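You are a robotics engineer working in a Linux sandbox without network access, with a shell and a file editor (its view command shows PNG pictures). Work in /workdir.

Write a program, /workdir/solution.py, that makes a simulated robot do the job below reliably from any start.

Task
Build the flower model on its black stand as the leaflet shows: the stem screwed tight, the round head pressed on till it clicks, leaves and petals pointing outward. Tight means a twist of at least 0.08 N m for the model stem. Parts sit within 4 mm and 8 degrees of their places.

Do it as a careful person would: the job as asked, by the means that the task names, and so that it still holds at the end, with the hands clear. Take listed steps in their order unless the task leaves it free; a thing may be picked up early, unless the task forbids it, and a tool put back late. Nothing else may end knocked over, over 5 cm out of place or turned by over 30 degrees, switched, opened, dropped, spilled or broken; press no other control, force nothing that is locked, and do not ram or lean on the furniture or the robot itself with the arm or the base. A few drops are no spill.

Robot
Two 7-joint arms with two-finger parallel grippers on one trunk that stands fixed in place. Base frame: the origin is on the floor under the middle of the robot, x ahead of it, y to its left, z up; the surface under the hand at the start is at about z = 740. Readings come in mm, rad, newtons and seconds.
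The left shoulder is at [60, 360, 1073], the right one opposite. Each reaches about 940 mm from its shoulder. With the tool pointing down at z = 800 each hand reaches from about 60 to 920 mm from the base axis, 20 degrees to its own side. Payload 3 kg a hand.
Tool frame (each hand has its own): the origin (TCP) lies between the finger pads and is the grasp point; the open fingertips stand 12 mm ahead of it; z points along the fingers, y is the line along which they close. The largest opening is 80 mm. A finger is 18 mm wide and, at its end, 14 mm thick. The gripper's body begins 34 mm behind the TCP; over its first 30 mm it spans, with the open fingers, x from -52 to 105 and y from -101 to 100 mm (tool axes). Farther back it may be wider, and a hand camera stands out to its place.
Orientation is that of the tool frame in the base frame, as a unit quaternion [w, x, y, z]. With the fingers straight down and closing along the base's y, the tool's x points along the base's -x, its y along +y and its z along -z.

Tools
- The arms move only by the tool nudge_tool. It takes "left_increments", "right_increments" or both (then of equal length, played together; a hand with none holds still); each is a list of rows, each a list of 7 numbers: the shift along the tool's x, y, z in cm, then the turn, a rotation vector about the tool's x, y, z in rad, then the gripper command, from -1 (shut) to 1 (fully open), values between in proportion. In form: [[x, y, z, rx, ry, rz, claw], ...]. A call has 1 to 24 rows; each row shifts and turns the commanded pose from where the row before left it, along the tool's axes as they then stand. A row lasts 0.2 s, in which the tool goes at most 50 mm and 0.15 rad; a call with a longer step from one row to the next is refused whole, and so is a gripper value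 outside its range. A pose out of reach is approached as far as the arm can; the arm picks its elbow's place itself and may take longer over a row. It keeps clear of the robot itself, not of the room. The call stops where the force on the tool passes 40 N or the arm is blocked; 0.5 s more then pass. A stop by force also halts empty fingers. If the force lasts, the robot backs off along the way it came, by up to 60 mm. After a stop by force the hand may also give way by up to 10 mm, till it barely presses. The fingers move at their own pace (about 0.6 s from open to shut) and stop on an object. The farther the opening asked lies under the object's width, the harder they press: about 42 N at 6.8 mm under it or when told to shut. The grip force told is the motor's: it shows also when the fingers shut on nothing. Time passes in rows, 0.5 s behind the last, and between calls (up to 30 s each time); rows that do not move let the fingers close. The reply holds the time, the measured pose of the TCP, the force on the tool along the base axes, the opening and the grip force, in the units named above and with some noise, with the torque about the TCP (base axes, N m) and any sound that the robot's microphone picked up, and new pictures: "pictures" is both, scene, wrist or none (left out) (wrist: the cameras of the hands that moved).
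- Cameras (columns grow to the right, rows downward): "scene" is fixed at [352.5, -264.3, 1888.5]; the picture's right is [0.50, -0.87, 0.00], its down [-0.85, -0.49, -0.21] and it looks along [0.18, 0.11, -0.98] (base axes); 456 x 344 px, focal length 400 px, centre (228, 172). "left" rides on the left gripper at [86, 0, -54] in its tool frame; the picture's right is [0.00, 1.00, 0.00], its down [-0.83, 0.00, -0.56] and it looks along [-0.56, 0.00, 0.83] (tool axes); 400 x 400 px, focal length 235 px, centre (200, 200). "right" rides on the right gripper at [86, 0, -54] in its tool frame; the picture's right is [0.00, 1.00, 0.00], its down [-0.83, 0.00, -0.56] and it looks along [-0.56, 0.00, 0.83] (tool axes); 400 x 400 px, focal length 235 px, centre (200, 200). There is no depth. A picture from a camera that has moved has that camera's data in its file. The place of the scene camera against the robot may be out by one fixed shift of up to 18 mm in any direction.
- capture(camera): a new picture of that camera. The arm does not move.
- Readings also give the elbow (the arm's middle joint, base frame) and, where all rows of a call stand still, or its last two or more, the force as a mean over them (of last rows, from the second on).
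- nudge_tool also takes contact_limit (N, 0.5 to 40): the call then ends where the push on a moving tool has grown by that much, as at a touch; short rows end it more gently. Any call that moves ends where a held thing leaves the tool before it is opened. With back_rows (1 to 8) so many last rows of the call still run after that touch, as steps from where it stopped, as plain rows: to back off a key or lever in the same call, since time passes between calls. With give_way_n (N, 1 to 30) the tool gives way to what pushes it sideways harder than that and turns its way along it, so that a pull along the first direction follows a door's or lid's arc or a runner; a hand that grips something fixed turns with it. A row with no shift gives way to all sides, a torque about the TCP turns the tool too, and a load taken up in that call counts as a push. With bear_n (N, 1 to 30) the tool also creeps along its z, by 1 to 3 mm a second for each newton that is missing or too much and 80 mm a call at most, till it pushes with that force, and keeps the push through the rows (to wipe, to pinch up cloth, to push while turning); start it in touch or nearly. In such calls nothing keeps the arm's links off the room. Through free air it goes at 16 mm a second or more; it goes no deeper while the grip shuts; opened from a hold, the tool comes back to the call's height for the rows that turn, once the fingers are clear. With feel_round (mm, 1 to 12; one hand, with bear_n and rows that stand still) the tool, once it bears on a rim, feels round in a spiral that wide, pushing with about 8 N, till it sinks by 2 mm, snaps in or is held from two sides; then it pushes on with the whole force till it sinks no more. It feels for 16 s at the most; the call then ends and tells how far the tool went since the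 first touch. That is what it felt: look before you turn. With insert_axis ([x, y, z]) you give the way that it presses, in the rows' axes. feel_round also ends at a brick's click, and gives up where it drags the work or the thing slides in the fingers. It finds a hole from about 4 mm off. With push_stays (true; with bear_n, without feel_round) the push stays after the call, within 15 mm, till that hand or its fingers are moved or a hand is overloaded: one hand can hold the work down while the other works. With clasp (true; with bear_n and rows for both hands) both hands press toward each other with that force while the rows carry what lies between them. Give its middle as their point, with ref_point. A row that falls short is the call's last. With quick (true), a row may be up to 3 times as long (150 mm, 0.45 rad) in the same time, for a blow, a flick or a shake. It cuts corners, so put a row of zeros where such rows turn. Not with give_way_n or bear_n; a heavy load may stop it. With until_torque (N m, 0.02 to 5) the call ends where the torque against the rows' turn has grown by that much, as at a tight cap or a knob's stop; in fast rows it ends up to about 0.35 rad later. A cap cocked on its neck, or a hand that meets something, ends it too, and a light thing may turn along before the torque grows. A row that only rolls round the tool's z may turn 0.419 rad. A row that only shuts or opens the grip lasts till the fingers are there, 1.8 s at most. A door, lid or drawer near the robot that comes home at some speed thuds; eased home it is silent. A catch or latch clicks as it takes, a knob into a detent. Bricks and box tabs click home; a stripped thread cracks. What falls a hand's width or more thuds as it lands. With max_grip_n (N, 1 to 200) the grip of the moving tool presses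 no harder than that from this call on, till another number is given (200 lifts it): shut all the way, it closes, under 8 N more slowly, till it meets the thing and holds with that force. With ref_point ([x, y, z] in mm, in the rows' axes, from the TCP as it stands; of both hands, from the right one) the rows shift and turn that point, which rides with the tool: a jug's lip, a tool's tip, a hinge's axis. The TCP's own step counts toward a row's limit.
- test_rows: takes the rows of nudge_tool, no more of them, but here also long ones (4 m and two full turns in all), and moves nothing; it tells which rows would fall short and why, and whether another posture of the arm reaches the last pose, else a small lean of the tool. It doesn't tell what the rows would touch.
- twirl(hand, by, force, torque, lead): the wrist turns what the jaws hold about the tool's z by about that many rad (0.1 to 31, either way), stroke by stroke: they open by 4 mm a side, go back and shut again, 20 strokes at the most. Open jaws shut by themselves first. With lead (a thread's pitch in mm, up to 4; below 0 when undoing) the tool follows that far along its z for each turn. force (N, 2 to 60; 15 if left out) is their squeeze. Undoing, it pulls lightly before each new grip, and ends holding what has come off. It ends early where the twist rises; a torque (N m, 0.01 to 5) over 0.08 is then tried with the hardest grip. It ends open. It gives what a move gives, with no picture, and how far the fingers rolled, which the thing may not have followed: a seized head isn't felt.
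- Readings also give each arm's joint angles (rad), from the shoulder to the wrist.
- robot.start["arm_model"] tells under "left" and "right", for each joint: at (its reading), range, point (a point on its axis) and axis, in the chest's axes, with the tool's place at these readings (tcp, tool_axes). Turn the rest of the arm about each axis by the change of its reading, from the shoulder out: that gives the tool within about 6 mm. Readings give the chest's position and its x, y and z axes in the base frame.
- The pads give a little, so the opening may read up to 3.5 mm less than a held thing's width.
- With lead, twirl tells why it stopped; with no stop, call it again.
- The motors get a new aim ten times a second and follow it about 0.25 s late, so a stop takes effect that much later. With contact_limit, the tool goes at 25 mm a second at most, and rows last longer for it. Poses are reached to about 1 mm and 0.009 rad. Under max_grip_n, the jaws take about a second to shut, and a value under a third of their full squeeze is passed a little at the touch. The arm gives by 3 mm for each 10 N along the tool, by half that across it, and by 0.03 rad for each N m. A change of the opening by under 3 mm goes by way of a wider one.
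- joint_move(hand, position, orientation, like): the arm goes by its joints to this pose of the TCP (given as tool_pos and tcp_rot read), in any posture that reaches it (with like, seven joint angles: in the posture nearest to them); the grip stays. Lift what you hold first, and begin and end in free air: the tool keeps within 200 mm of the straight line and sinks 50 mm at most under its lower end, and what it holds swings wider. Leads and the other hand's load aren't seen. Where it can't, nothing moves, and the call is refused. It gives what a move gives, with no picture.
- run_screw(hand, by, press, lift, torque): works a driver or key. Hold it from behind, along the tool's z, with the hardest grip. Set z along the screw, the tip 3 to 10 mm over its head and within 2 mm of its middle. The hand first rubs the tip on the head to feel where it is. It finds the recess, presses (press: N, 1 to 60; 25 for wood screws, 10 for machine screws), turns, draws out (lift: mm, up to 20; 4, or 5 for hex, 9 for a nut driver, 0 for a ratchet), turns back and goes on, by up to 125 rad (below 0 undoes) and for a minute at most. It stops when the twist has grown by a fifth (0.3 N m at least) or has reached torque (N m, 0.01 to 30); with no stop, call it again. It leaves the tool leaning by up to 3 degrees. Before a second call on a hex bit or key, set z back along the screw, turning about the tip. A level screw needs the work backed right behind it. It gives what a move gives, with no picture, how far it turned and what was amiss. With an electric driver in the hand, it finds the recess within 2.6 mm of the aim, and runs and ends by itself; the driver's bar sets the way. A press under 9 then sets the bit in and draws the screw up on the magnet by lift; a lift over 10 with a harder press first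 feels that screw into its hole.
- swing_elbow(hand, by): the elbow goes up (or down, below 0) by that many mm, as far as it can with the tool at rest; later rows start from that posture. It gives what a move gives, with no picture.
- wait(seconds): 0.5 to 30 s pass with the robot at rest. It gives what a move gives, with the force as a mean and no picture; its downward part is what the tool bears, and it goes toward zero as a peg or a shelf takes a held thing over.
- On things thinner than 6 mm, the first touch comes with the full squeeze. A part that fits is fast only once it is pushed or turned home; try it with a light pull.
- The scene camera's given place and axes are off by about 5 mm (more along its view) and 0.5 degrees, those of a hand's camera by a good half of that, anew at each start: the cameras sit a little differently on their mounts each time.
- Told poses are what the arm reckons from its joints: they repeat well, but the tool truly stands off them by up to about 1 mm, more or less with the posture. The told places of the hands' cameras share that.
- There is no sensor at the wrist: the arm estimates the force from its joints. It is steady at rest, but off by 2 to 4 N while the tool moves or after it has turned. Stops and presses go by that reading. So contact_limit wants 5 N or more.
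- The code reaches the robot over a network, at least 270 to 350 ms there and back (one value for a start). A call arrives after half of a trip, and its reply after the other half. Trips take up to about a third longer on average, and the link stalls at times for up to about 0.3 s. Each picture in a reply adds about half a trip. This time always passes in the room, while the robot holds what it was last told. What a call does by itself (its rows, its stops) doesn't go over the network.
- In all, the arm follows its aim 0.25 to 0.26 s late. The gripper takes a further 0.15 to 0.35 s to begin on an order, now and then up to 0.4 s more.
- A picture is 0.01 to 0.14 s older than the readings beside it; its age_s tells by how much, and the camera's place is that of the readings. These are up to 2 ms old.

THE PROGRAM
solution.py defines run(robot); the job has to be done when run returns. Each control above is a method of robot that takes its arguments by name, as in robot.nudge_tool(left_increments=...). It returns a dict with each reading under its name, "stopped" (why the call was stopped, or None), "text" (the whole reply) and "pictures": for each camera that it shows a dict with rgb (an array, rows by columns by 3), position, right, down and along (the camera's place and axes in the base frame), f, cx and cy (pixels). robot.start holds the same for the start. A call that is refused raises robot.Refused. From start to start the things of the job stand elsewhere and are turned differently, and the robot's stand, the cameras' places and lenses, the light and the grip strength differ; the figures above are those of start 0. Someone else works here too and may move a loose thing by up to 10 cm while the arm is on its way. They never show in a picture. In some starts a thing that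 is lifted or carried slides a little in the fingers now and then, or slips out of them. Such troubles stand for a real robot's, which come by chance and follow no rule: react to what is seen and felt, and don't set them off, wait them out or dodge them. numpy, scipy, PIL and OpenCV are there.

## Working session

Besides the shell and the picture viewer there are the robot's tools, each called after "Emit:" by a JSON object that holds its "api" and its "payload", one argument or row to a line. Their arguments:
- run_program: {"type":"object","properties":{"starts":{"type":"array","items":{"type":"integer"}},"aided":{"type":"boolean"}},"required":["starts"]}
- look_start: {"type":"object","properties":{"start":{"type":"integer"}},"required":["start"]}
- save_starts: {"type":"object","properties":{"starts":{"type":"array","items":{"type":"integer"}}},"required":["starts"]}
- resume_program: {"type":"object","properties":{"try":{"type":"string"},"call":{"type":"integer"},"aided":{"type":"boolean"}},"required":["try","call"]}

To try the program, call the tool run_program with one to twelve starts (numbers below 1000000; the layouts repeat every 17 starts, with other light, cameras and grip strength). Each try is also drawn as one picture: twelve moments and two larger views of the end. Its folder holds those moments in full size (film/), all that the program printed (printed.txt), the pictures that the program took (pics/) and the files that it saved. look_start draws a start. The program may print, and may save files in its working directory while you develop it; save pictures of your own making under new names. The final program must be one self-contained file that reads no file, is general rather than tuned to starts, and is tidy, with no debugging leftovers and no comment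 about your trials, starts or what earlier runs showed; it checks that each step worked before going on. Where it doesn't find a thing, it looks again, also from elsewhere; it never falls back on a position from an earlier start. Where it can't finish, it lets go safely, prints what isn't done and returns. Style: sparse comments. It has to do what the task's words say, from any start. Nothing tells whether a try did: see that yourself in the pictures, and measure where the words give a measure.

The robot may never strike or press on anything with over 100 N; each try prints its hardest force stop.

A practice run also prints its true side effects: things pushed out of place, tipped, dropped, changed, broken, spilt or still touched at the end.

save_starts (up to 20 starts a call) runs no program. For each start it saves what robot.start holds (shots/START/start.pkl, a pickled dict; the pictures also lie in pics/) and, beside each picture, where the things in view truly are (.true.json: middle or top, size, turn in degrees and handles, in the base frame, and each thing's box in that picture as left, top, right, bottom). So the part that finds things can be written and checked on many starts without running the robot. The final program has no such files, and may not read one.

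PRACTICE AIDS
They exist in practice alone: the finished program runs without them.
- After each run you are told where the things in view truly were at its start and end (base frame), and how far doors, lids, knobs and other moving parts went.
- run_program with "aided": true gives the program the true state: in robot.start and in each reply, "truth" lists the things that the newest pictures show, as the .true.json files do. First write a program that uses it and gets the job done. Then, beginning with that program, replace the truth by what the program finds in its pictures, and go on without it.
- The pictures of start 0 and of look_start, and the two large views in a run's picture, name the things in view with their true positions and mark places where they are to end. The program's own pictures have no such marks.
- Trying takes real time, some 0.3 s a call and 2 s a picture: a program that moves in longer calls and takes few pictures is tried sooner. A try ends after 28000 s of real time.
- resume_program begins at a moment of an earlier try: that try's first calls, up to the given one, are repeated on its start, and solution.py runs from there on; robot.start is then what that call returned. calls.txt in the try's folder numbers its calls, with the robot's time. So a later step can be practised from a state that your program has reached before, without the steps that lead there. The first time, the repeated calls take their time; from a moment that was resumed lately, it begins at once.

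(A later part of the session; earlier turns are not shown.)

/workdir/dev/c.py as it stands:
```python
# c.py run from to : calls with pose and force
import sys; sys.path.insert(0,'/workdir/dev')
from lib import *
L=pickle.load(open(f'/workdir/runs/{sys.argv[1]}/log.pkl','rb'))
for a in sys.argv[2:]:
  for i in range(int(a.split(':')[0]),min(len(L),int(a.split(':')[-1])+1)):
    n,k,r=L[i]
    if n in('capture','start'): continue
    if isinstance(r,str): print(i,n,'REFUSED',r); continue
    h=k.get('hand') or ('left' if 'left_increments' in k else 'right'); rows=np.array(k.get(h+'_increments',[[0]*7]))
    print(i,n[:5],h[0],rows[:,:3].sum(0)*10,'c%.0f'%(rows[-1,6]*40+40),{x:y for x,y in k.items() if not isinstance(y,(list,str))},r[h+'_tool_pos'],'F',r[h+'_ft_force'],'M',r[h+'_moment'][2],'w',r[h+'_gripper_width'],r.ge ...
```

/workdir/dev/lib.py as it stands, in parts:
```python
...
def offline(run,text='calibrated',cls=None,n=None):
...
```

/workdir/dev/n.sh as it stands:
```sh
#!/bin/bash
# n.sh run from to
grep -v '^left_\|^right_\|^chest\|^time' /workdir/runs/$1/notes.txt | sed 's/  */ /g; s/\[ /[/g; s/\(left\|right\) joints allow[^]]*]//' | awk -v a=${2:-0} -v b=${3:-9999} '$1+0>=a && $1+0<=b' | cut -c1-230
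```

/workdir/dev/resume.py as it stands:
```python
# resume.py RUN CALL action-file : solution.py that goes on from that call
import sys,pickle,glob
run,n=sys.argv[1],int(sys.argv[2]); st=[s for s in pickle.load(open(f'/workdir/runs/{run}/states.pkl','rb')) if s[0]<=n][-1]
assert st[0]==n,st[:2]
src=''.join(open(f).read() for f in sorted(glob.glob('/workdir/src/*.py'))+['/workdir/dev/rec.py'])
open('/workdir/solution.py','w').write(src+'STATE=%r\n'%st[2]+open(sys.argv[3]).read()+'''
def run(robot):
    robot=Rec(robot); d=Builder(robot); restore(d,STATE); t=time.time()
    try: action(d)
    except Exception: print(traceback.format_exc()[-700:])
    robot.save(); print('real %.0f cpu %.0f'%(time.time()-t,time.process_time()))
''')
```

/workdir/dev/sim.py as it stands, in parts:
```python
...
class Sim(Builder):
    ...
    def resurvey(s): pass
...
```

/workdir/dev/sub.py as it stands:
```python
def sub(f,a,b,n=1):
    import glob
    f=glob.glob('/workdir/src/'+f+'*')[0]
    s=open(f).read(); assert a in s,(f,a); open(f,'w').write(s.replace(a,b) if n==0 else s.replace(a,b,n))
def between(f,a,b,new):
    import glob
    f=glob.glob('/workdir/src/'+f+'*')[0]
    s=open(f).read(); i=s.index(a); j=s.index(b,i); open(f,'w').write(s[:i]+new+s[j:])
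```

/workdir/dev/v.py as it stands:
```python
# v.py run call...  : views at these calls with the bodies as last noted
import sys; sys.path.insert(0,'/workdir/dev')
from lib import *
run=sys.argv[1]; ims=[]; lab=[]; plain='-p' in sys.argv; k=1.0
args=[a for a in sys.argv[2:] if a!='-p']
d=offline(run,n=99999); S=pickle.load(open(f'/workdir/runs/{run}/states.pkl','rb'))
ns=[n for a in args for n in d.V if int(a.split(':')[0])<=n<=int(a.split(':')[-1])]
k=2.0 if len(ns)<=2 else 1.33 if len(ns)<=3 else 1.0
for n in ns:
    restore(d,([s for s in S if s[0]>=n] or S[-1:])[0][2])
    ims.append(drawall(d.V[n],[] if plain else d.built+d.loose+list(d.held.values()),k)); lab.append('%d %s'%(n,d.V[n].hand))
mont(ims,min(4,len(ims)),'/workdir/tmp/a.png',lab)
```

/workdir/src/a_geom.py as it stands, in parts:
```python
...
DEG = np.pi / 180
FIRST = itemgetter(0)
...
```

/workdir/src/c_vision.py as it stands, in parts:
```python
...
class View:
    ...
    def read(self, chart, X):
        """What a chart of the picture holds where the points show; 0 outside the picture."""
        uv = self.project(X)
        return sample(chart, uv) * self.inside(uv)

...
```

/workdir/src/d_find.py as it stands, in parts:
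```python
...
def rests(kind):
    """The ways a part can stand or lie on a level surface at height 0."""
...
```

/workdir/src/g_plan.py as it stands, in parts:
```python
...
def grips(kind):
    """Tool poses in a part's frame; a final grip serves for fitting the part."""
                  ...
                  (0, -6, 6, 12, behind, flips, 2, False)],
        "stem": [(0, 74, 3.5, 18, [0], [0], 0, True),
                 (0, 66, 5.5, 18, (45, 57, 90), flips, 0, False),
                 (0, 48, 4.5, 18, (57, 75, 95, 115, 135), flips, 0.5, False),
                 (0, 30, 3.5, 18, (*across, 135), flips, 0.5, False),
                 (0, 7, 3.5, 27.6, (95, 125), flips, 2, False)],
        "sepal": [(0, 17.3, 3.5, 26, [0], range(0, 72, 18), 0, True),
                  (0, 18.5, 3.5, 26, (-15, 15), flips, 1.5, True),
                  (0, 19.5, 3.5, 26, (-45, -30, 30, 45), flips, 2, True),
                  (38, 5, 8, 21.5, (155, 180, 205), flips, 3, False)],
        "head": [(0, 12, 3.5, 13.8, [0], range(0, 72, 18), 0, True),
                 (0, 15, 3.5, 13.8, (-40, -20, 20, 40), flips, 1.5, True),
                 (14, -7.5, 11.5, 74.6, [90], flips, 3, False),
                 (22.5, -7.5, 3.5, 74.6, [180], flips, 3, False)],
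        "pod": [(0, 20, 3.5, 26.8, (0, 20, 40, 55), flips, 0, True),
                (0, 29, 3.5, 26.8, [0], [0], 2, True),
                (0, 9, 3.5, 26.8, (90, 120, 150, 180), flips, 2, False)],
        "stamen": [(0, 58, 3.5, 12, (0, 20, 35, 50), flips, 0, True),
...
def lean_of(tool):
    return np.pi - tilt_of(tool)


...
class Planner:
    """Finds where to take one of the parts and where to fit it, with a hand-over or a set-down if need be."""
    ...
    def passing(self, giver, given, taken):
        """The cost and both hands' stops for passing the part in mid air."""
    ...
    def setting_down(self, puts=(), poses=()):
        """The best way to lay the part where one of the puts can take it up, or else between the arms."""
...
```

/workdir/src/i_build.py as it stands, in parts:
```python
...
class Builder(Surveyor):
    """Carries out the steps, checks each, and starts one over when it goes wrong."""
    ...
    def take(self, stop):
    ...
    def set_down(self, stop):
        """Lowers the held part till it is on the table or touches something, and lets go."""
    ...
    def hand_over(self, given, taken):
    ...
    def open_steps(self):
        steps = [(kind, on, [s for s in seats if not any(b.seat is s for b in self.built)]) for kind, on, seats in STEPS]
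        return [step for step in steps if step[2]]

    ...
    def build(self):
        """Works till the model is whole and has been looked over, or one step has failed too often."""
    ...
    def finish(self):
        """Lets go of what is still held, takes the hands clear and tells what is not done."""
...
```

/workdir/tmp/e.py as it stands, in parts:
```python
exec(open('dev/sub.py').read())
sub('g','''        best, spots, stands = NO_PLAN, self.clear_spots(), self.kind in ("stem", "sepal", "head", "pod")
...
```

Emit:
{"api": "resume_program", "payload": {
  "try": "015_start125",
  "call": 233
}}

```text
start 125: the program ran to its end; ended at 820 s after 105 calls; force stops 0; side effects: none; picture: runs/018_start125/film.png
truly, at the start (base frame, mm): model stand middle [783.0, -168.0, 757.0], turned 2.0 degrees; model leaf middle [859.0, 163.0, 743.0], turned 89.0 degrees; sepal ring middle [829.0, -322.0, 756.0], turned 170.0 degrees; seed pod middle [723.0, -548.0, 778.0], turned 171.0 degrees; model petal middle [857.0, 316.0, 744.0], turned -83.0 degrees; model petal middle [790.0, 1.0, 744.0], turned -85.0 degrees; model petal middle [606.0, -121.0, 744.0], turned -75.0 degrees; model petal middle [539.0, 325.0, 744.0], turned -117.0 degrees; model stamen middle [632.0, -324.0, 787.0], turned -77.0 degrees; model stamen middle [641.0, -367.0, 787.0], turned -77.0 degrees; model stamen middle [651.0, -410.0, 787.0], turned -77.0 degrees; model stamen middle [660.0, -453.0, 787.0], turned -77.0 degrees; model stamen middle [670.0, -496.0, 787.0], turned -77.0 degrees; model stigma middle [563.0, -208.0, 748.0], turned -92.0 degrees; model stem middle [592.0, -578.0, 750.0], turned 105.0 degrees; flower head middle [827.0, -467.0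, 785.0], turned 58.0 degrees
truly, at the end (base frame, mm): model stand middle [783.0, -168.0, 757.0], turned 2.0 degrees; model leaf middle [876.0, -165.0, 777.0], turned 2.0 degrees; model leaf middle [691.0, -170.0, 777.0], turned -178.0 degrees; sepal ring middle [781.0, -163.0, 850.0], turned -71.0 degrees; seed pod middle [723.0, -548.0, 778.0], turned 171.0 degrees; model petal middle [857.0, 316.0, 744.0], turned -83.0 degrees; model petal middle [790.0, 1.0, 744.0], turned -85.0 degrees; model petal middle [606.0, -121.0, 744.0], turned -75.0 degrees; model petal middle [539.0, 325.0, 744.0], turned -117.0 degrees; model petal middle [485.0, -24.0, 744.0], turned -133.0 degrees; model stamen middle [632.0, -324.0, 787.0], turned -77.0 degrees; model stamen middle [641.0, -367.0, 787.0], turned -77.0 degrees; model stamen middle [651.0, -410.0, 787.0], turned -77.0 degrees; model stamen middle [660.0, -453.0, 787.0], turned -77.0 degrees; model stamen middle [670.0, -496.0, 787.0], turned -77.0 degrees; model stigma middle [563.0, -208.0, 748.0], turned -92.0 degrees
The flower model is built.
real 159 cpu 26
```

```bash
cd /workdir && dev/n.sh 018_start125 | grep -v "seated leaf\|seated stem\|slid" | sed "s/('stamen[^)]*), ('stigma[^)]*), //" | cut -c1-150 | head -22
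```

```text
3 643s look 0.95 1.00 231 280 [-0.79 1.2 -0.96 -0.11 -0.78 -0.13]
5 646s look 0.60 1.00 304 415 [0.24 -0.14 -0.58 0.05 0.44 -0.04]
15 672s in hand 0.84 398 [-10.96 -0.13 11.82 0.92 -3.39 2.14]
15 672s SLID
22 687s laid 0.11
30 REFUSED joint_move it found no way there; nothing moved
31 REFUSED joint_move it found no way there; nothing moved
33 REFUSED joint_move it found no way there; nothing moved
34 REFUSED joint_move it found no way there; nothing moved
35 REFUSED joint_move it found no way there; nothing moved
37 REFUSED joint_move it found no way there; nothing moved
38 REFUSED joint_move it found no way there; nothing moved
39 REFUSED joint_move it found no way there; nothing moved
40 REFUSED joint_move it found no way there; nothing moved
61 741s resurvey [('sepal', 499.0, 95.0, 749.0, 0, 0.92)]
61 741s PLAN sepal [('right', 0.6, 0), ('right', 0.0, 0)] 
63 750s look 1.00 1.00 378 389 [0.48 0.65 1.09 0.48 0.29 0.11]
65 754s look 0.91 0.92 428 435 [-0.07 -0.08 -0.06 -0.02 -0.01 0.02]
72 766s watch 0.80 0.00
75 769s in hand 0.90 494 [-0.12 -0.38 0.14 -0.35 0.18 -0.02]
75 769s measure [[360, 362, 84, 129], [341, 360, 143, 143], [55, 60, 55, 60]] grip [-0.66 -0.38 0.59 -0.36 0.1 0. ]
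75 769s off [0.42 -1.28 74.34 0.44 0.09 0.14] gap 6.98
```

```bash
cd /workdir && export OMP_NUM_THREADS=1 OPENBLAS_NUM_THREADS=1; cat > tmp/act.py <<'E'
def flip(d,kind):
    p=[b for b in d.loose if b.kind==kind][0]; P=Planner(d,[p])
    for a in sorted(P.takes,key=FIRST):
        for g in grips(kind):
            if not g.final and (s:=P.passing(a.hand,a.grip,g)[1]): return a,s
def action(d):
    d.open_steps=lambda:[s for s in Builder.open_steps(d) if s[0]=='sepal']
    a,s=flip(d,'sepal'); d.take(a); d.hand_over(*s)
    b=Planner(d,list(d.held.values())).setting_down(poses=rests('sepal')[1:2])[1][-1]
    with suppress(Trouble): d.set_down(b)
    d.resurvey()
    d.build(); d.finish()
E
cat > tmp/x.py <<'E'
exec(open('/workdir/dev/lib.py').read()); exec(open('tmp/act.py').read())
d=offline('015_start125',cls=Builder,n=233); a,s=flip(d,'sepal'); print([(x.hand,x.cost,lean_of(x.T)/DEG,lean_of(x.grip.T)/DEG) for x in [a]+s])
E
python tmp/x.py; python dev/resume.py 015_start125 233 tmp/act.py
```

```text
[('right', np.float64(1.7278641962480321), np.float64(8.764697458784669), np.float64(29.99999999999999)), ('right', np.float64(0.466470465771024), np.float64(62.47132457014124), np.float64(29.99999999999999)), ('left', np.float64(0.8104963534701467), np.float64(62.52867542985874), np.float64(155.0))]
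```

Emit:
{"api": "resume_program", "payload": {
  "try": "015_start125",
  "call": 233
}}

```text
start 125: the program ran to its end; ended at 680 s after 21 calls; force stops 0; side effects: flower calyx is still touched; picture: runs/019_start125/film.png
truly, at the start (base frame, mm): model stand middle [783.0, -168.0, 757.0], turned 2.0 degrees; model leaf middle [859.0, 163.0, 743.0], turned 89.0 degrees; sepal ring middle [829.0, -322.0, 756.0], turned 170.0 degrees; seed pod middle [723.0, -548.0, 778.0], turned 171.0 degrees; model petal middle [857.0, 316.0, 744.0], turned -83.0 degrees; model petal middle [790.0, 1.0, 744.0], turned -85.0 degrees; model petal middle [606.0, -121.0, 744.0], turned -75.0 degrees; model petal middle [539.0, 325.0, 744.0], turned -117.0 degrees; model stamen middle [632.0, -324.0, 787.0], turned -77.0 degrees; model stamen middle [641.0, -367.0, 787.0], turned -77.0 degrees; model stamen middle [651.0, -410.0, 787.0], turned -77.0 degrees; model stamen middle [660.0, -453.0, 787.0], turned -77.0 degrees; model stamen middle [670.0, -496.0, 787.0], turned -77.0 degrees; model stigma middle [563.0, -208.0, 748.0], turned -92.0 degrees; model stem middle [592.0, -578.0, 750.0], turned 105.0 degrees; flower head middle [827.0, -467.0, 785.0], turned 58.0 degrees
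truly, at the end (base frame, mm): model stand middle [783.0, -168.0, 757.0], turned 2.0 degrees; model leaf middle [876.0, -165.0, 777.0], turned 2.0 degrees; model leaf middle [691.0, -170.0, 777.0], turned -178.0 degrees; sepal ring middle [540.0, -211.0, 873.0], turned 11.0 degrees; seed pod middle [723.0, -548.0, 778.0], turned 171.0 degrees; model petal middle [857.0, 316.0, 744.0], turned -83.0 degrees; model petal middle [790.0, 1.0, 744.0], turned -85.0 degrees; model petal middle [606.0, -121.0, 744.0], turned -75.0 degrees; model petal middle [485.0, -24.0, 744.0], turned -133.0 degrees; model stamen middle [651.0, -410.0, 787.0], turned -77.0 degrees; model stamen middle [660.0, -453.0, 787.0], turned -77.0 degrees; model stamen middle [670.0, -496.0, 787.0], turned -77.0 degrees; model stigma middle [563.0, -208.0, 748.0], turned -92.0 degrees; model stem middle [783.0, -168.0, 818.0], turned 61.0 degrees; flower head middle [827.0, -467.0, 785.0], turned 58.0 degrees; stamen board middle [729.0, -415.0, 754.0], turned -77.0 degrees
Traceback (most recent call last):
  File "solution.py", line 2144, in run
    try: action(d)
         ~~~~~~^^^
  File "solution.py", line 2136, in action
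    a,s=flip(d,'sepal'); d.take(a); d.hand_over(*s)
                                    ~~~~~~~~~~~^^^^
  File "solution.py", line 1783, in hand_over
    self.grasp(taker, part.kind, taken.grip)
    ~~~~~~~~~~^^^^^^^^^^^^^^^^^^^^^^^^^^^^^^
  File "solution.py", line 1650, in grasp
    self.check_grip(part)
    ~~~~~~~~~~~~~~~^^^^^^
  File "solution.py", line 1644, in check_grip
    raise Trouble(f"the {part.hand} hand does not hold the {part.kind} as it should")
<run_path>.Trouble: the left hand does not hold the sepal as it should

real 42 cpu 6
```

```bash
cd /workdir && export OMP_NUM_THREADS=1 OPENBLAS_NUM_THREADS=1; dev/n.sh 019_start125 | grep -v slid; python dev/c.py 019_start125 7:21 | cut -c1-150; python dev/v.py 019_start125 14:21
```

```text
3 644s look 0.99 1.00 314 335 [-0. 0.7 -0.23 0.21 -0.18 -0.17]
5 647s look 0.92 1.00 357 391 [0.09 0.02 -0.74 0.05 -0. 0.05]
16 667s in hand 0.84 489 [-8.12 -0.84 4.41 -6.83 -7.15 -11.76]
16 667s SLID
16 667s pass look 0.84 489 [-9.29 -0.98 3.09 -7.01 -7.29 -11.75]
18 674s in hand 0.86 682 [-0.07 0. 0.05 -0.09 -0.01 -0.06]
18 674s pass look 0.85 679 [-9.79 -1.08 3.29 -7.08 -7.26 -11.72]
7 nudge r [0. 0. 0.] c0 {'max_grip_n': 8} [826.9, -319.0, 773.0] F [1.7, 0.5, -2.5] M -0.02 w 23.8  
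8 nudge r [-0.93  0.03 -5.93] c0 {} [827.4, -319.6, 779.0] F [1.8, -0.9, -3.8] M -0.06 w 23.8  
9 nudge r [0. 0. 0.] c0 {'max_grip_n': 200} [827.4, -319.6, 778.7] F [1.6, -0.7, -3.5] M -0.08 w 23.0  
10 nudge r [ -2.48   0.08 -15.81] c0 {} [827.5, -319.4, 794.8] F [3.2, -1.1, -3.3] M -0.12 w 23.0  
11 nudge r [ -4.35   0.14 -27.66] c0 {} [827.2, -319.6, 822.4] F [1.3, -1.2, -5.1] M -0.17 w 23.0  
12 joint r [0 0 0] c40 {} [815.7, -326.0, 912.3] F [1.6, -0.7, -2.4] M -0.08 w 23.0  
13 joint r [0 0 0] c40 {} [540.6, -222.9, 890.9] F [-0.6, -8.0, -8.6] M -0.17 w 23.0  
14 joint l [0 0 0] c40 {} [540.1, -146.8, 959.8] F [-1.0, -4.6, 0.2] M -0.1 w 79.9  
17 nudge l [-18.23  13.75  42.21] c32 {'contact_limit': 14} [529.3, -177.6, 924.1] F [1.0, 1.7, 2.3] M -0.05 w 31.3  
19 nudge l [-0.43  0.18 20.23] c32 {'contact_limit': 14} [531.1, -196.2, 916.5] F [0.1, 0.5, -0.8] M -0.01 w 31.3  
20 nudge l [0. 0. 0.] c0 {'max_grip_n': 8} [531.0, -196.1, 916.8] F [0.5, 0.6, -0.8] M -0.05 w 23.8  
21 nudge l [0. 0. 0.] c0 {'max_grip_n': 200} [531.0, -196.2, 916.8] F [0.6, 0.2, -0.5] M -0.04 w 23.2  
```

View /workdir/tmp/a.png

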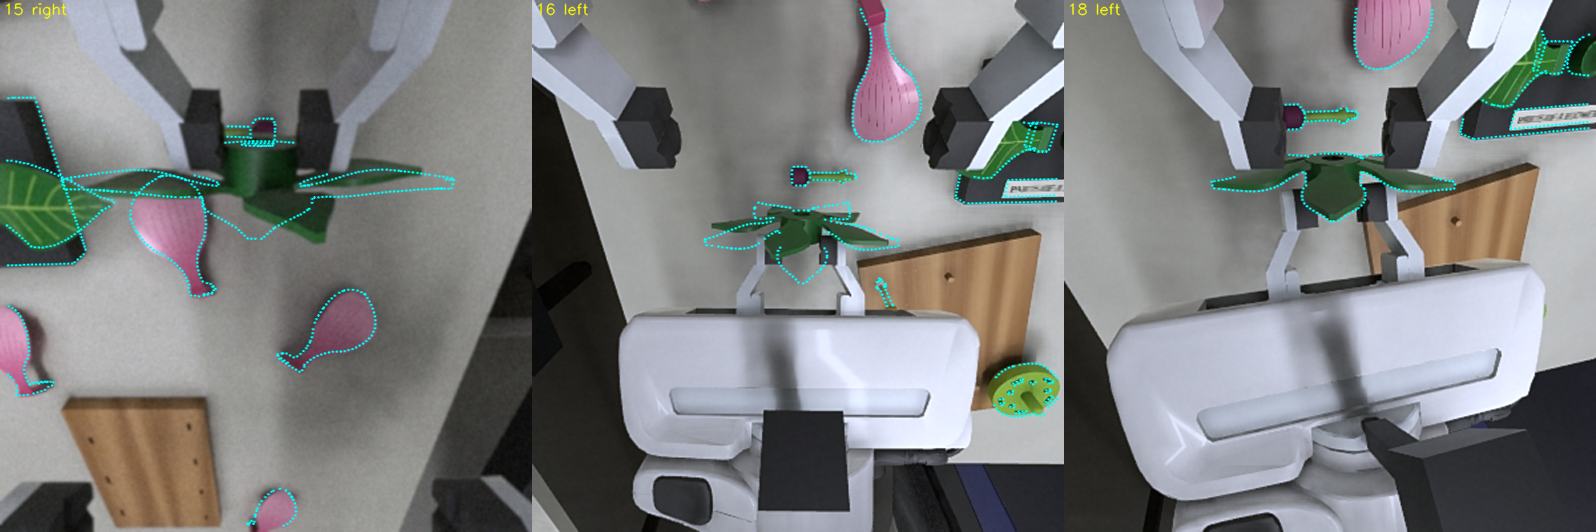

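```bash
cd /workdir && export OMP_NUM_THREADS=1 OPENBLAS_NUM_THREADS=1; python - <<'E'
exec(open('dev/sub.py').read())
sub('g','(-45, -30, 30, 45), flips, 2, True)','(-45, -30, 30, 45), flips, 5, True)')
sub('g','(38, 5, 8, 21.5,','(38, 5, 8, 24,')
E
python tmp/x.py; python dev/resume.py 015_start125 233 tmp/act.py
```

```text
[('right', np.float64(2.1222804041406147), np.float64(12.16183671697289), np.float64(14.999999999999982)), ('right', np.float64(0.948879861995209), np.float64(85.0284850943372), np.float64(14.999999999999982)), ('left', np.float64(0.8125582065491062), np.float64(84.97151490566279), np.float64(155.0))]
```

Emit:
{"api": "resume_program", "payload": {
  "try": "015_start125",
  "call": 233
}}

```text
start 125: the program ran to its end; ended at 679 s after 23 calls; force stops 0; side effects: flower calyx is still touched; picture: runs/020_start125/film.png
truly, at the start (base frame, mm): model stand middle [783.0, -168.0, 757.0], turned 2.0 degrees; model leaf middle [859.0, 163.0, 743.0], turned 89.0 degrees; sepal ring middle [829.0, -322.0, 756.0], turned 170.0 degrees; seed pod middle [723.0, -548.0, 778.0], turned 171.0 degrees; model petal middle [857.0, 316.0, 744.0], turned -83.0 degrees; model petal middle [790.0, 1.0, 744.0], turned -85.0 degrees; model petal middle [606.0, -121.0, 744.0], turned -75.0 degrees; model petal middle [539.0, 325.0, 744.0], turned -117.0 degrees; model stamen middle [632.0, -324.0, 787.0], turned -77.0 degrees; model stamen middle [641.0, -367.0, 787.0], turned -77.0 degrees; model stamen middle [651.0, -410.0, 787.0], turned -77.0 degrees; model stamen middle [660.0, -453.0, 787.0], turned -77.0 degrees; model stamen middle [670.0, -496.0, 787.0], turned -77.0 degrees; model stigma middle [563.0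, -208.0, 748.0], turned -92.0 degrees; model stem middle [592.0, -578.0, 750.0], turned 105.0 degrees; flower head middle [827.0, -467.0, 785.0], turned 58.0 degrees
truly, at the end (base frame, mm): model stand middle [783.0, -168.0, 757.0], turned 2.0 degrees; model leaf middle [876.0, -165.0, 777.0], turned 2.0 degrees; model leaf middle [691.0, -170.0, 777.0], turned -178.0 degrees; sepal ring middle [541.0, -6.0, 898.0], turned -95.0 degrees; seed pod middle [723.0, -548.0, 778.0], turned 171.0 degrees; model petal middle [857.0, 316.0, 744.0], turned -83.0 degrees; model petal middle [790.0, 1.0, 744.0], turned -85.0 degrees; model petal middle [606.0, -121.0, 744.0], turned -75.0 degrees; model petal middle [539.0, 325.0, 744.0], turned -117.0 degrees; model petal middle [485.0, -24.0, 744.0], turned -133.0 degrees; model stamen middle [632.0, -324.0, 787.0], turned -77.0 degrees; model stamen middle [641.0, -367.0, 787.0], turned -77.0 degrees; model stamen middle [651.0, -410.0, 787.0], turned -77.0 degrees; model stamen middle [660.0, -453.0, 787.0], turned -77.0 degrees; model stamen middle [670.0, -496.0, 787.0], turned -77.0 degrees; model stem middle [783.0, -168.0, 818.0], turned 61.0 degrees
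Traceback (most recent call last):
  File "solution.py", line 2144, in run
    try: action(d)
         ~~~~~~^^^
  File "solution.py", line 2136, in action
    a,s=flip(d,'sepal'); d.take(a); d.hand_over(*s)
                                    ~~~~~~~~~~~^^^^
  File "solution.py", line 1783, in hand_over
    self.grasp(taker, part.kind, taken.grip)
    ~~~~~~~~~~^^^^^^^^^^^^^^^^^^^^^^^^^^^^^^
  File "solution.py", line 1650, in grasp
    self.check_grip(part)
    ~~~~~~~~~~~~~~~^^^^^^
  File "solution.py", line 1644, in check_grip
    raise Trouble(f"the {part.hand} hand does not hold the {part.kind} as it should")
<run_path>.Trouble: the left hand does not hold the sepal as it should

real 45 cpu 3
```

```bash
cd /workdir && dev/n.sh 020_start125 | grep -v "seated leaf\|seated stem\|slid\|measure\|lined\|STOP\| off " | sed "s/('stamen[^)]*), ('stigma[^)]*), //" | cut -c1-150 | head -50
```

```text
3 643s look 0.98 1.00 351 369 [0.63 0.61 -1.53 -0.09 -0.42 0.1 ]
5 646s look 0.84 1.00 432 449 [-0. -0.19 -0.2 0.04 -0.09 -0. ]
13 REFUSED joint_move it found no way there; nothing moved
18 669s in hand 0.87 656 [-0.13 -0.35 0.28 -0.12 0.18 0.84]
18 669s pass look 0.87 658 [-0.17 -0.23 -1.03 -0.11 0.24 0.94]
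20 673s in hand 0.85 852 [-0.08 -0.34 0.24 -0.05 0.17 0.88]
20 673s pass look 0.84 859 [-0.28 -0.41 -0.76 0.04 0.27 1.02]
```

```bash
cd /workdir && export OMP_NUM_THREADS=1 OPENBLAS_NUM_THREADS=1; python dev/c.py 020_start125 7:9 19:23 | cut -c1-150
```

```text
7 nudge r [0. 0. 0.] c0 {'max_grip_n': 8} [827.7, -318.4, 772.3] F [0.5, 1.1, -1.0] M -0.03 w 25.6  
8 nudge r [ 0.23 -1.23 -5.87] c0 {} [827.9, -317.6, 777.8] F [1.6, -0.3, -2.1] M -0.08 w 25.6  
9 nudge r [0. 0. 0.] c0 {'max_grip_n': 200} [827.9, -317.7, 777.9] F [1.3, -0.2, -1.7] M -0.12 w 24.8  
19 nudge l [-0.27  0.37 40.7 ] c34 {'contact_limit': 14} [540.7, 36.5, 929.2] F [0.0, 0.9, -0.3] M 0.02 w 34.4  
21 nudge l [-0.   -0.5  19.83] c34 {'contact_limit': 14} [540.6, 16.9, 928.1] F [0.7, -0.4, 0.5] M -0.23 w 34.4  
22 nudge l [0. 0. 0.] c0 {'max_grip_n': 8} [540.6, 16.9, 928.2] F [0.6, -0.9, 0.7] M -0.2 w 23.8  
23 nudge l [0. 0. 0.] c0 {'max_grip_n': 200} [540.7, 17.3, 928.2] F [1.3, -0.5, 0.9] M -0.3 w 0.0  stopped in row 1 (left hand): the held thing left t
```

```bash
cd /workdir && export OMP_NUM_THREADS=1 OPENBLAS_NUM_THREADS=1; python - <<'E'
exec(open('dev/sub.py').read())
sub('g','(38, 5, 8, 24, (155, 180, 205)','(33.5, 5.5, 6, 24, (155, 180, 205)')
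E
python tmp/x.py; python dev/resume.py 015_start125 233 tmp/act.py
```

```text
[('right', np.float64(2.1222804041406147), np.float64(12.16183671697289), np.float64(14.999999999999982)), ('right', np.float64(0.948879861995209), np.float64(85.0284850943372), np.float64(14.999999999999982)), ('left', np.float64(0.8758681631636414), np.float64(84.97151490566279), np.float64(155.0))]
```

Emit:
{"api": "resume_program", "payload": {
  "try": "015_start125",
  "call": 233
}}

```text
start 125: the program ran to its end; ended at 961 s after 180 calls; force stops 0; side effects: none; picture: runs/021_start125/film.png
truly, at the start (base frame, mm): model stand middle [783.0, -168.0, 757.0], turned 2.0 degrees; model leaf middle [859.0, 163.0, 743.0], turned 89.0 degrees; sepal ring middle [829.0, -322.0, 756.0], turned 170.0 degrees; seed pod middle [723.0, -548.0, 778.0], turned 171.0 degrees; model petal middle [857.0, 316.0, 744.0], turned -83.0 degrees; model petal middle [790.0, 1.0, 744.0], turned -85.0 degrees; model petal middle [606.0, -121.0, 744.0], turned -75.0 degrees; model petal middle [539.0, 325.0, 744.0], turned -117.0 degrees; model stamen middle [632.0, -324.0, 787.0], turned -77.0 degrees; model stamen middle [641.0, -367.0, 787.0], turned -77.0 degrees; model stamen middle [651.0, -410.0, 787.0], turned -77.0 degrees; model stamen middle [660.0, -453.0, 787.0], turned -77.0 degrees; model stamen middle [670.0, -496.0, 787.0], turned -77.0 degrees; model stigma middle [563.0, -208.0, 748.0], turned -92.0 degrees; model stem middle [592.0, -578.0, 750.0], turned 105.0 degrees; flower head middle [827.0, -467.0, 785.0], turned 58.0 degrees
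truly, at the end (base frame, mm): model stand middle [783.0, -168.0, 757.0], turned 2.0 degrees; model leaf middle [876.0, -165.0, 777.0], turned 2.0 degrees; model leaf middle [691.0, -170.0, 777.0], turned -178.0 degrees; sepal ring middle [787.0, -170.0, 850.0], turned 145.0 degrees; seed pod middle [723.0, -548.0, 778.0], turned 171.0 degrees; model petal middle [857.0, 316.0, 744.0], turned -83.0 degrees; model petal middle [790.0, 1.0, 744.0], turned -85.0 degrees; model petal middle [606.0, -121.0, 744.0], turned -75.0 degrees; model petal middle [539.0, 325.0, 744.0], turned -117.0 degrees; model petal middle [485.0, -24.0, 744.0], turned -133.0 degrees; model stamen middle [632.0, -324.0, 787.0], turned -77.0 degrees; model stamen middle [641.0, -367.0, 787.0], turned -77.0 degrees; model stamen middle [651.0, -410.0, 787.0], turned -77.0 degrees; model stamen middle [660.0, -453.0, 787.0], turned -77.0 degrees; model stamen middle [670.0, -496.0, 787.0], turned -77.0 degrees; model stigma middle [563.0, -208.0, 748.0], turned -92.0 degrees
Trouble: the left hand did not arrive: stopped in row 3 (left hand): the held thing left the tool; the commanded pose is now the measured one
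The flower model is built.
real 284 cpu 25
```

```bash
cd /workdir && dev/n.sh 021_start125 | grep -v "seated leaf\|seated stem\|slid\|measure\|lined\|STOP\| off " | sed "s/('stamen[^)]*), ('stigma[^)]*), //" | cut -c1-150 | head -50
```

```text
3 643s look 0.97 1.00 346 370 [0.77 0.63 -1.62 -0.2 -0.5 0.05]
5 646s look 0.85 1.00 427 446 [-0.04 -0.02 -0.18 0.13 0.05 0.02]
13 REFUSED joint_move it found no way there; nothing moved
19 672s in hand 0.83 673 [0.48 -0.36 0.77 -0.87 0.1 -3.76]
19 672s pass look 0.84 667 [0.74 0.06 -0.29 -0.96 0.11 -3.94]
21 675s in hand 0.82 870 [0.52 -0.35 0.73 -0.88 0.1 -3.79]
21 675s pass look 0.82 868 [0.93 0.04 -0.52 -0.91 0.15 -3.96]
28 REFUSED joint_move it found no way there; nothing moved
31 694s in hand 0.91 147 [-0.01 0.13 0.08 -0.18 0.22 -0.02]
38 706s laid 0.92
73 768s resurvey [('sepal', 428.0, 110.0, 748.0, 180, 0.93)]
73 768s PLAN sepal [('left', 1.8, 0), ('left', 0.9, 90), ('right', 0.9, 90), ('right', 0.0, 0)] 
75 779s look 0.99 1.00 452 473 [1.15 -0.44 -0.36 -0.09 0.05 -0.04]
77 782s look 0.97 1.00 620 628 [-0.44 0.03 0.5 -0. -0.07 0. ]
121 852s resurvey [('sepal', 388.0, 101.0, 748.0, 180, 0.96)]
121 852s PLAN sepal [('left', 1.8, 0), ('left', 0.9, 90), ('right', 0.9, 90), ('right', 0.0, 0)] 
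123 862s look 0.98 1.00 453 479 [0.26 0.12 -0.02 0.14 0.1 -0.01]
125 865s look 0.98 1.00 623 633 [-0.02 -0.03 0.17 0.07 -0.06 -0.05]
132 REFUSED joint_move it found no way there; nothing moved
137 886s in hand 0.93 1103 [0.54 0.14 -0.1 -0.16 -0.44 -1.27]
137 886s pass look 0.93 1102 [-0.26 -0.03 -1.35 -0.3 -0.59 -1.43]
139 890s in hand 0.88 1529 [0.55 0.14 -0.11 -0.2 -0.42 -1.28]
139 890s pass look 0.88 1522 [-0.36 -0.05 -1.62 -0.42 -0.43 -1.36]
147 907s watch 0.83 0.00
150 911s in hand 0.91 576 [0.28 -0.3 0.41 -0.04 -0.3 -3. ]
154 916s in hand 0.94 463 [0.36 -0.29 0.4 -0.03 -0.36 -2.95]
157 922s down [-0.09 -0.15 1.18 0.07 0.08 0.06]
158 924s pressed 1.18
160 924s in hand 0.90 410 [0.65 -0.39 0.13 -0.02 -0.36 -3.04]
166 932s seated sepal 1.84 1.87 0.90 1.10 0.16
179 959s seated sepal 5.50 5.59 0.91 0.94 0.17
```

```bash
cd /workdir && ls && wc -l src/*.py && cat tmp/run_dev.py && cat dev/rec.py && cat dev/sub.py && ps aux | grep python | head
```

```text
dev
notes.txt
old
pics
runs
shots
solution.py
src
start0
tmp
   193 src/a_geom.py
    75 src/b_shapes.py
   286 src/c_vision.py
   264 src/d_find.py
   158 src/e_arms.py
   163 src/f_robot.py
   324 src/g_plan.py
   154 src/h_survey.py
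   472 src/i_build.py
  2089 total
def run(robot):
    robot=Rec(robot); d=Builder(robot); t=time.time()
    try: d.build(); d.finish()
    except Exception: print(traceback.format_exc()[-700:])
    robot.save(); print('real %.0f cpu %.0f'%(time.time()-t,time.process_time()))
import pickle, time, traceback
np.set_printoptions(precision=2, suppress=True, linewidth=200)
def _w(t):
    with open('notes.txt','a') as f: f.write(t+'\n')
class Rec:
    def __init__(s, robot):
        s._r = robot; s.start = robot.start; s.Refused = robot.Refused; s.log = [('start', {}, robot.start)]; s.states = []
    def __getattr__(s, name):
        def f(**k):
            try: r = getattr(s._r, name)(**k)
            except s.Refused as e:
                s.log.append((name, k, str(e))); _w('%d REFUSED %s %s'%(len(s.log) - 1, name, e)); raise
            s.log.append((name, k, r))
            if r.get('stopped'): _w('%d STOP %s'%(len(s.log) - 1, r['stopped'][:200]))
            if r.get('heard'): _w('%d SOUND %s'%(len(s.log) - 1, r['heard']))
            return r
        return f
    def save(s): pickle.dump(s.log, open('log.pkl', 'wb')); pickle.dump(s.states, open('states.pkl', 'wb'))
def state_of(d):
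    S=[s for _,_,ss in STEPS for s in ss]
    f=lambda L:[(b.kind,b.T.tolist(),b.hand,b.base.kind if b.base else None,next((i for i,s in enumerate(S) if s is b.seat),None),b.grip and (b.grip.T.tolist(),*map(float,b.grip[1:]))) for b in L]
    return dict(fixtures=f(d.fixtures),loose=f(d.loose),built=f(d.built),held=f(d.held.values()),wall=float(d.wall),tight=getattr(d,'tight',False),openings={h:float(x) for h,x in d.openings.items()},lenses={h:(l.gain.tolist(),l.T.tolist()) for h,l in d.lenses.items()})
def restore(d,S):
    seats=[s for _,_,ss in STEPS for s in ss]
    def f(L):
        o=[]
        for k,T,h,*m in L:
            b=Body(k,np.array(T),hand=h); o.append(b)
            if m:
                b.base=next((x for x in o if x.kind==m[0]),None); b.seat=None if m[1] is None else seats[m[1]]; b.grip=m[2] and Grip(np.array(m[2][0]),*m[2][1:])
        return o
    d.fixtures,d.loose,d.built=f(S['fixtures']),f(S['loose']),f(S['built']); d.held={b.hand:b for b in f(S['held'])}; d.wall=S['wall']; d.openings=dict(S['openings']); d.tight=S.get('tight',False)
    for h,(g,T) in S['lenses'].items(): d.lenses[h].gain=np.float32(g); d.lenses[h].T=np.array(T)
def note(d,*what):
    n=len(d.robot.log)-1; text=' '.join('%.2f'%w if isinstance(w,(float,np.floating)) else str(w) for w in what)
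    d.robot.states.append((n,text,state_of(d))); _w('%d %.0fs %s'%(n,d.reply['time'],text))
def brief(r):
    return ' / '.join(l for l in r['text'].split('\n') if not l.startswith(('left_','right_','time','chest')))[:300]
def sub(f,a,b,n=1):
    import glob
    f=glob.glob('/workdir/src/'+f+'*')[0]
    s=open(f).read(); assert a in s,(f,a); open(f,'w').write(s.replace(a,b) if n==0 else s.replace(a,b,n))
def between(f,a,b,new):
    import glob
    f=glob.glob('/workdir/src/'+f+'*')[0]
    s=open(f).read(); i=s.index(a); j=s.index(b,i); open(f,'w').write(s[:i]+new+s[j:])
agent    24419  0.0  0.0   4320  2596 ?        S    06:37   0:00 grep python
```

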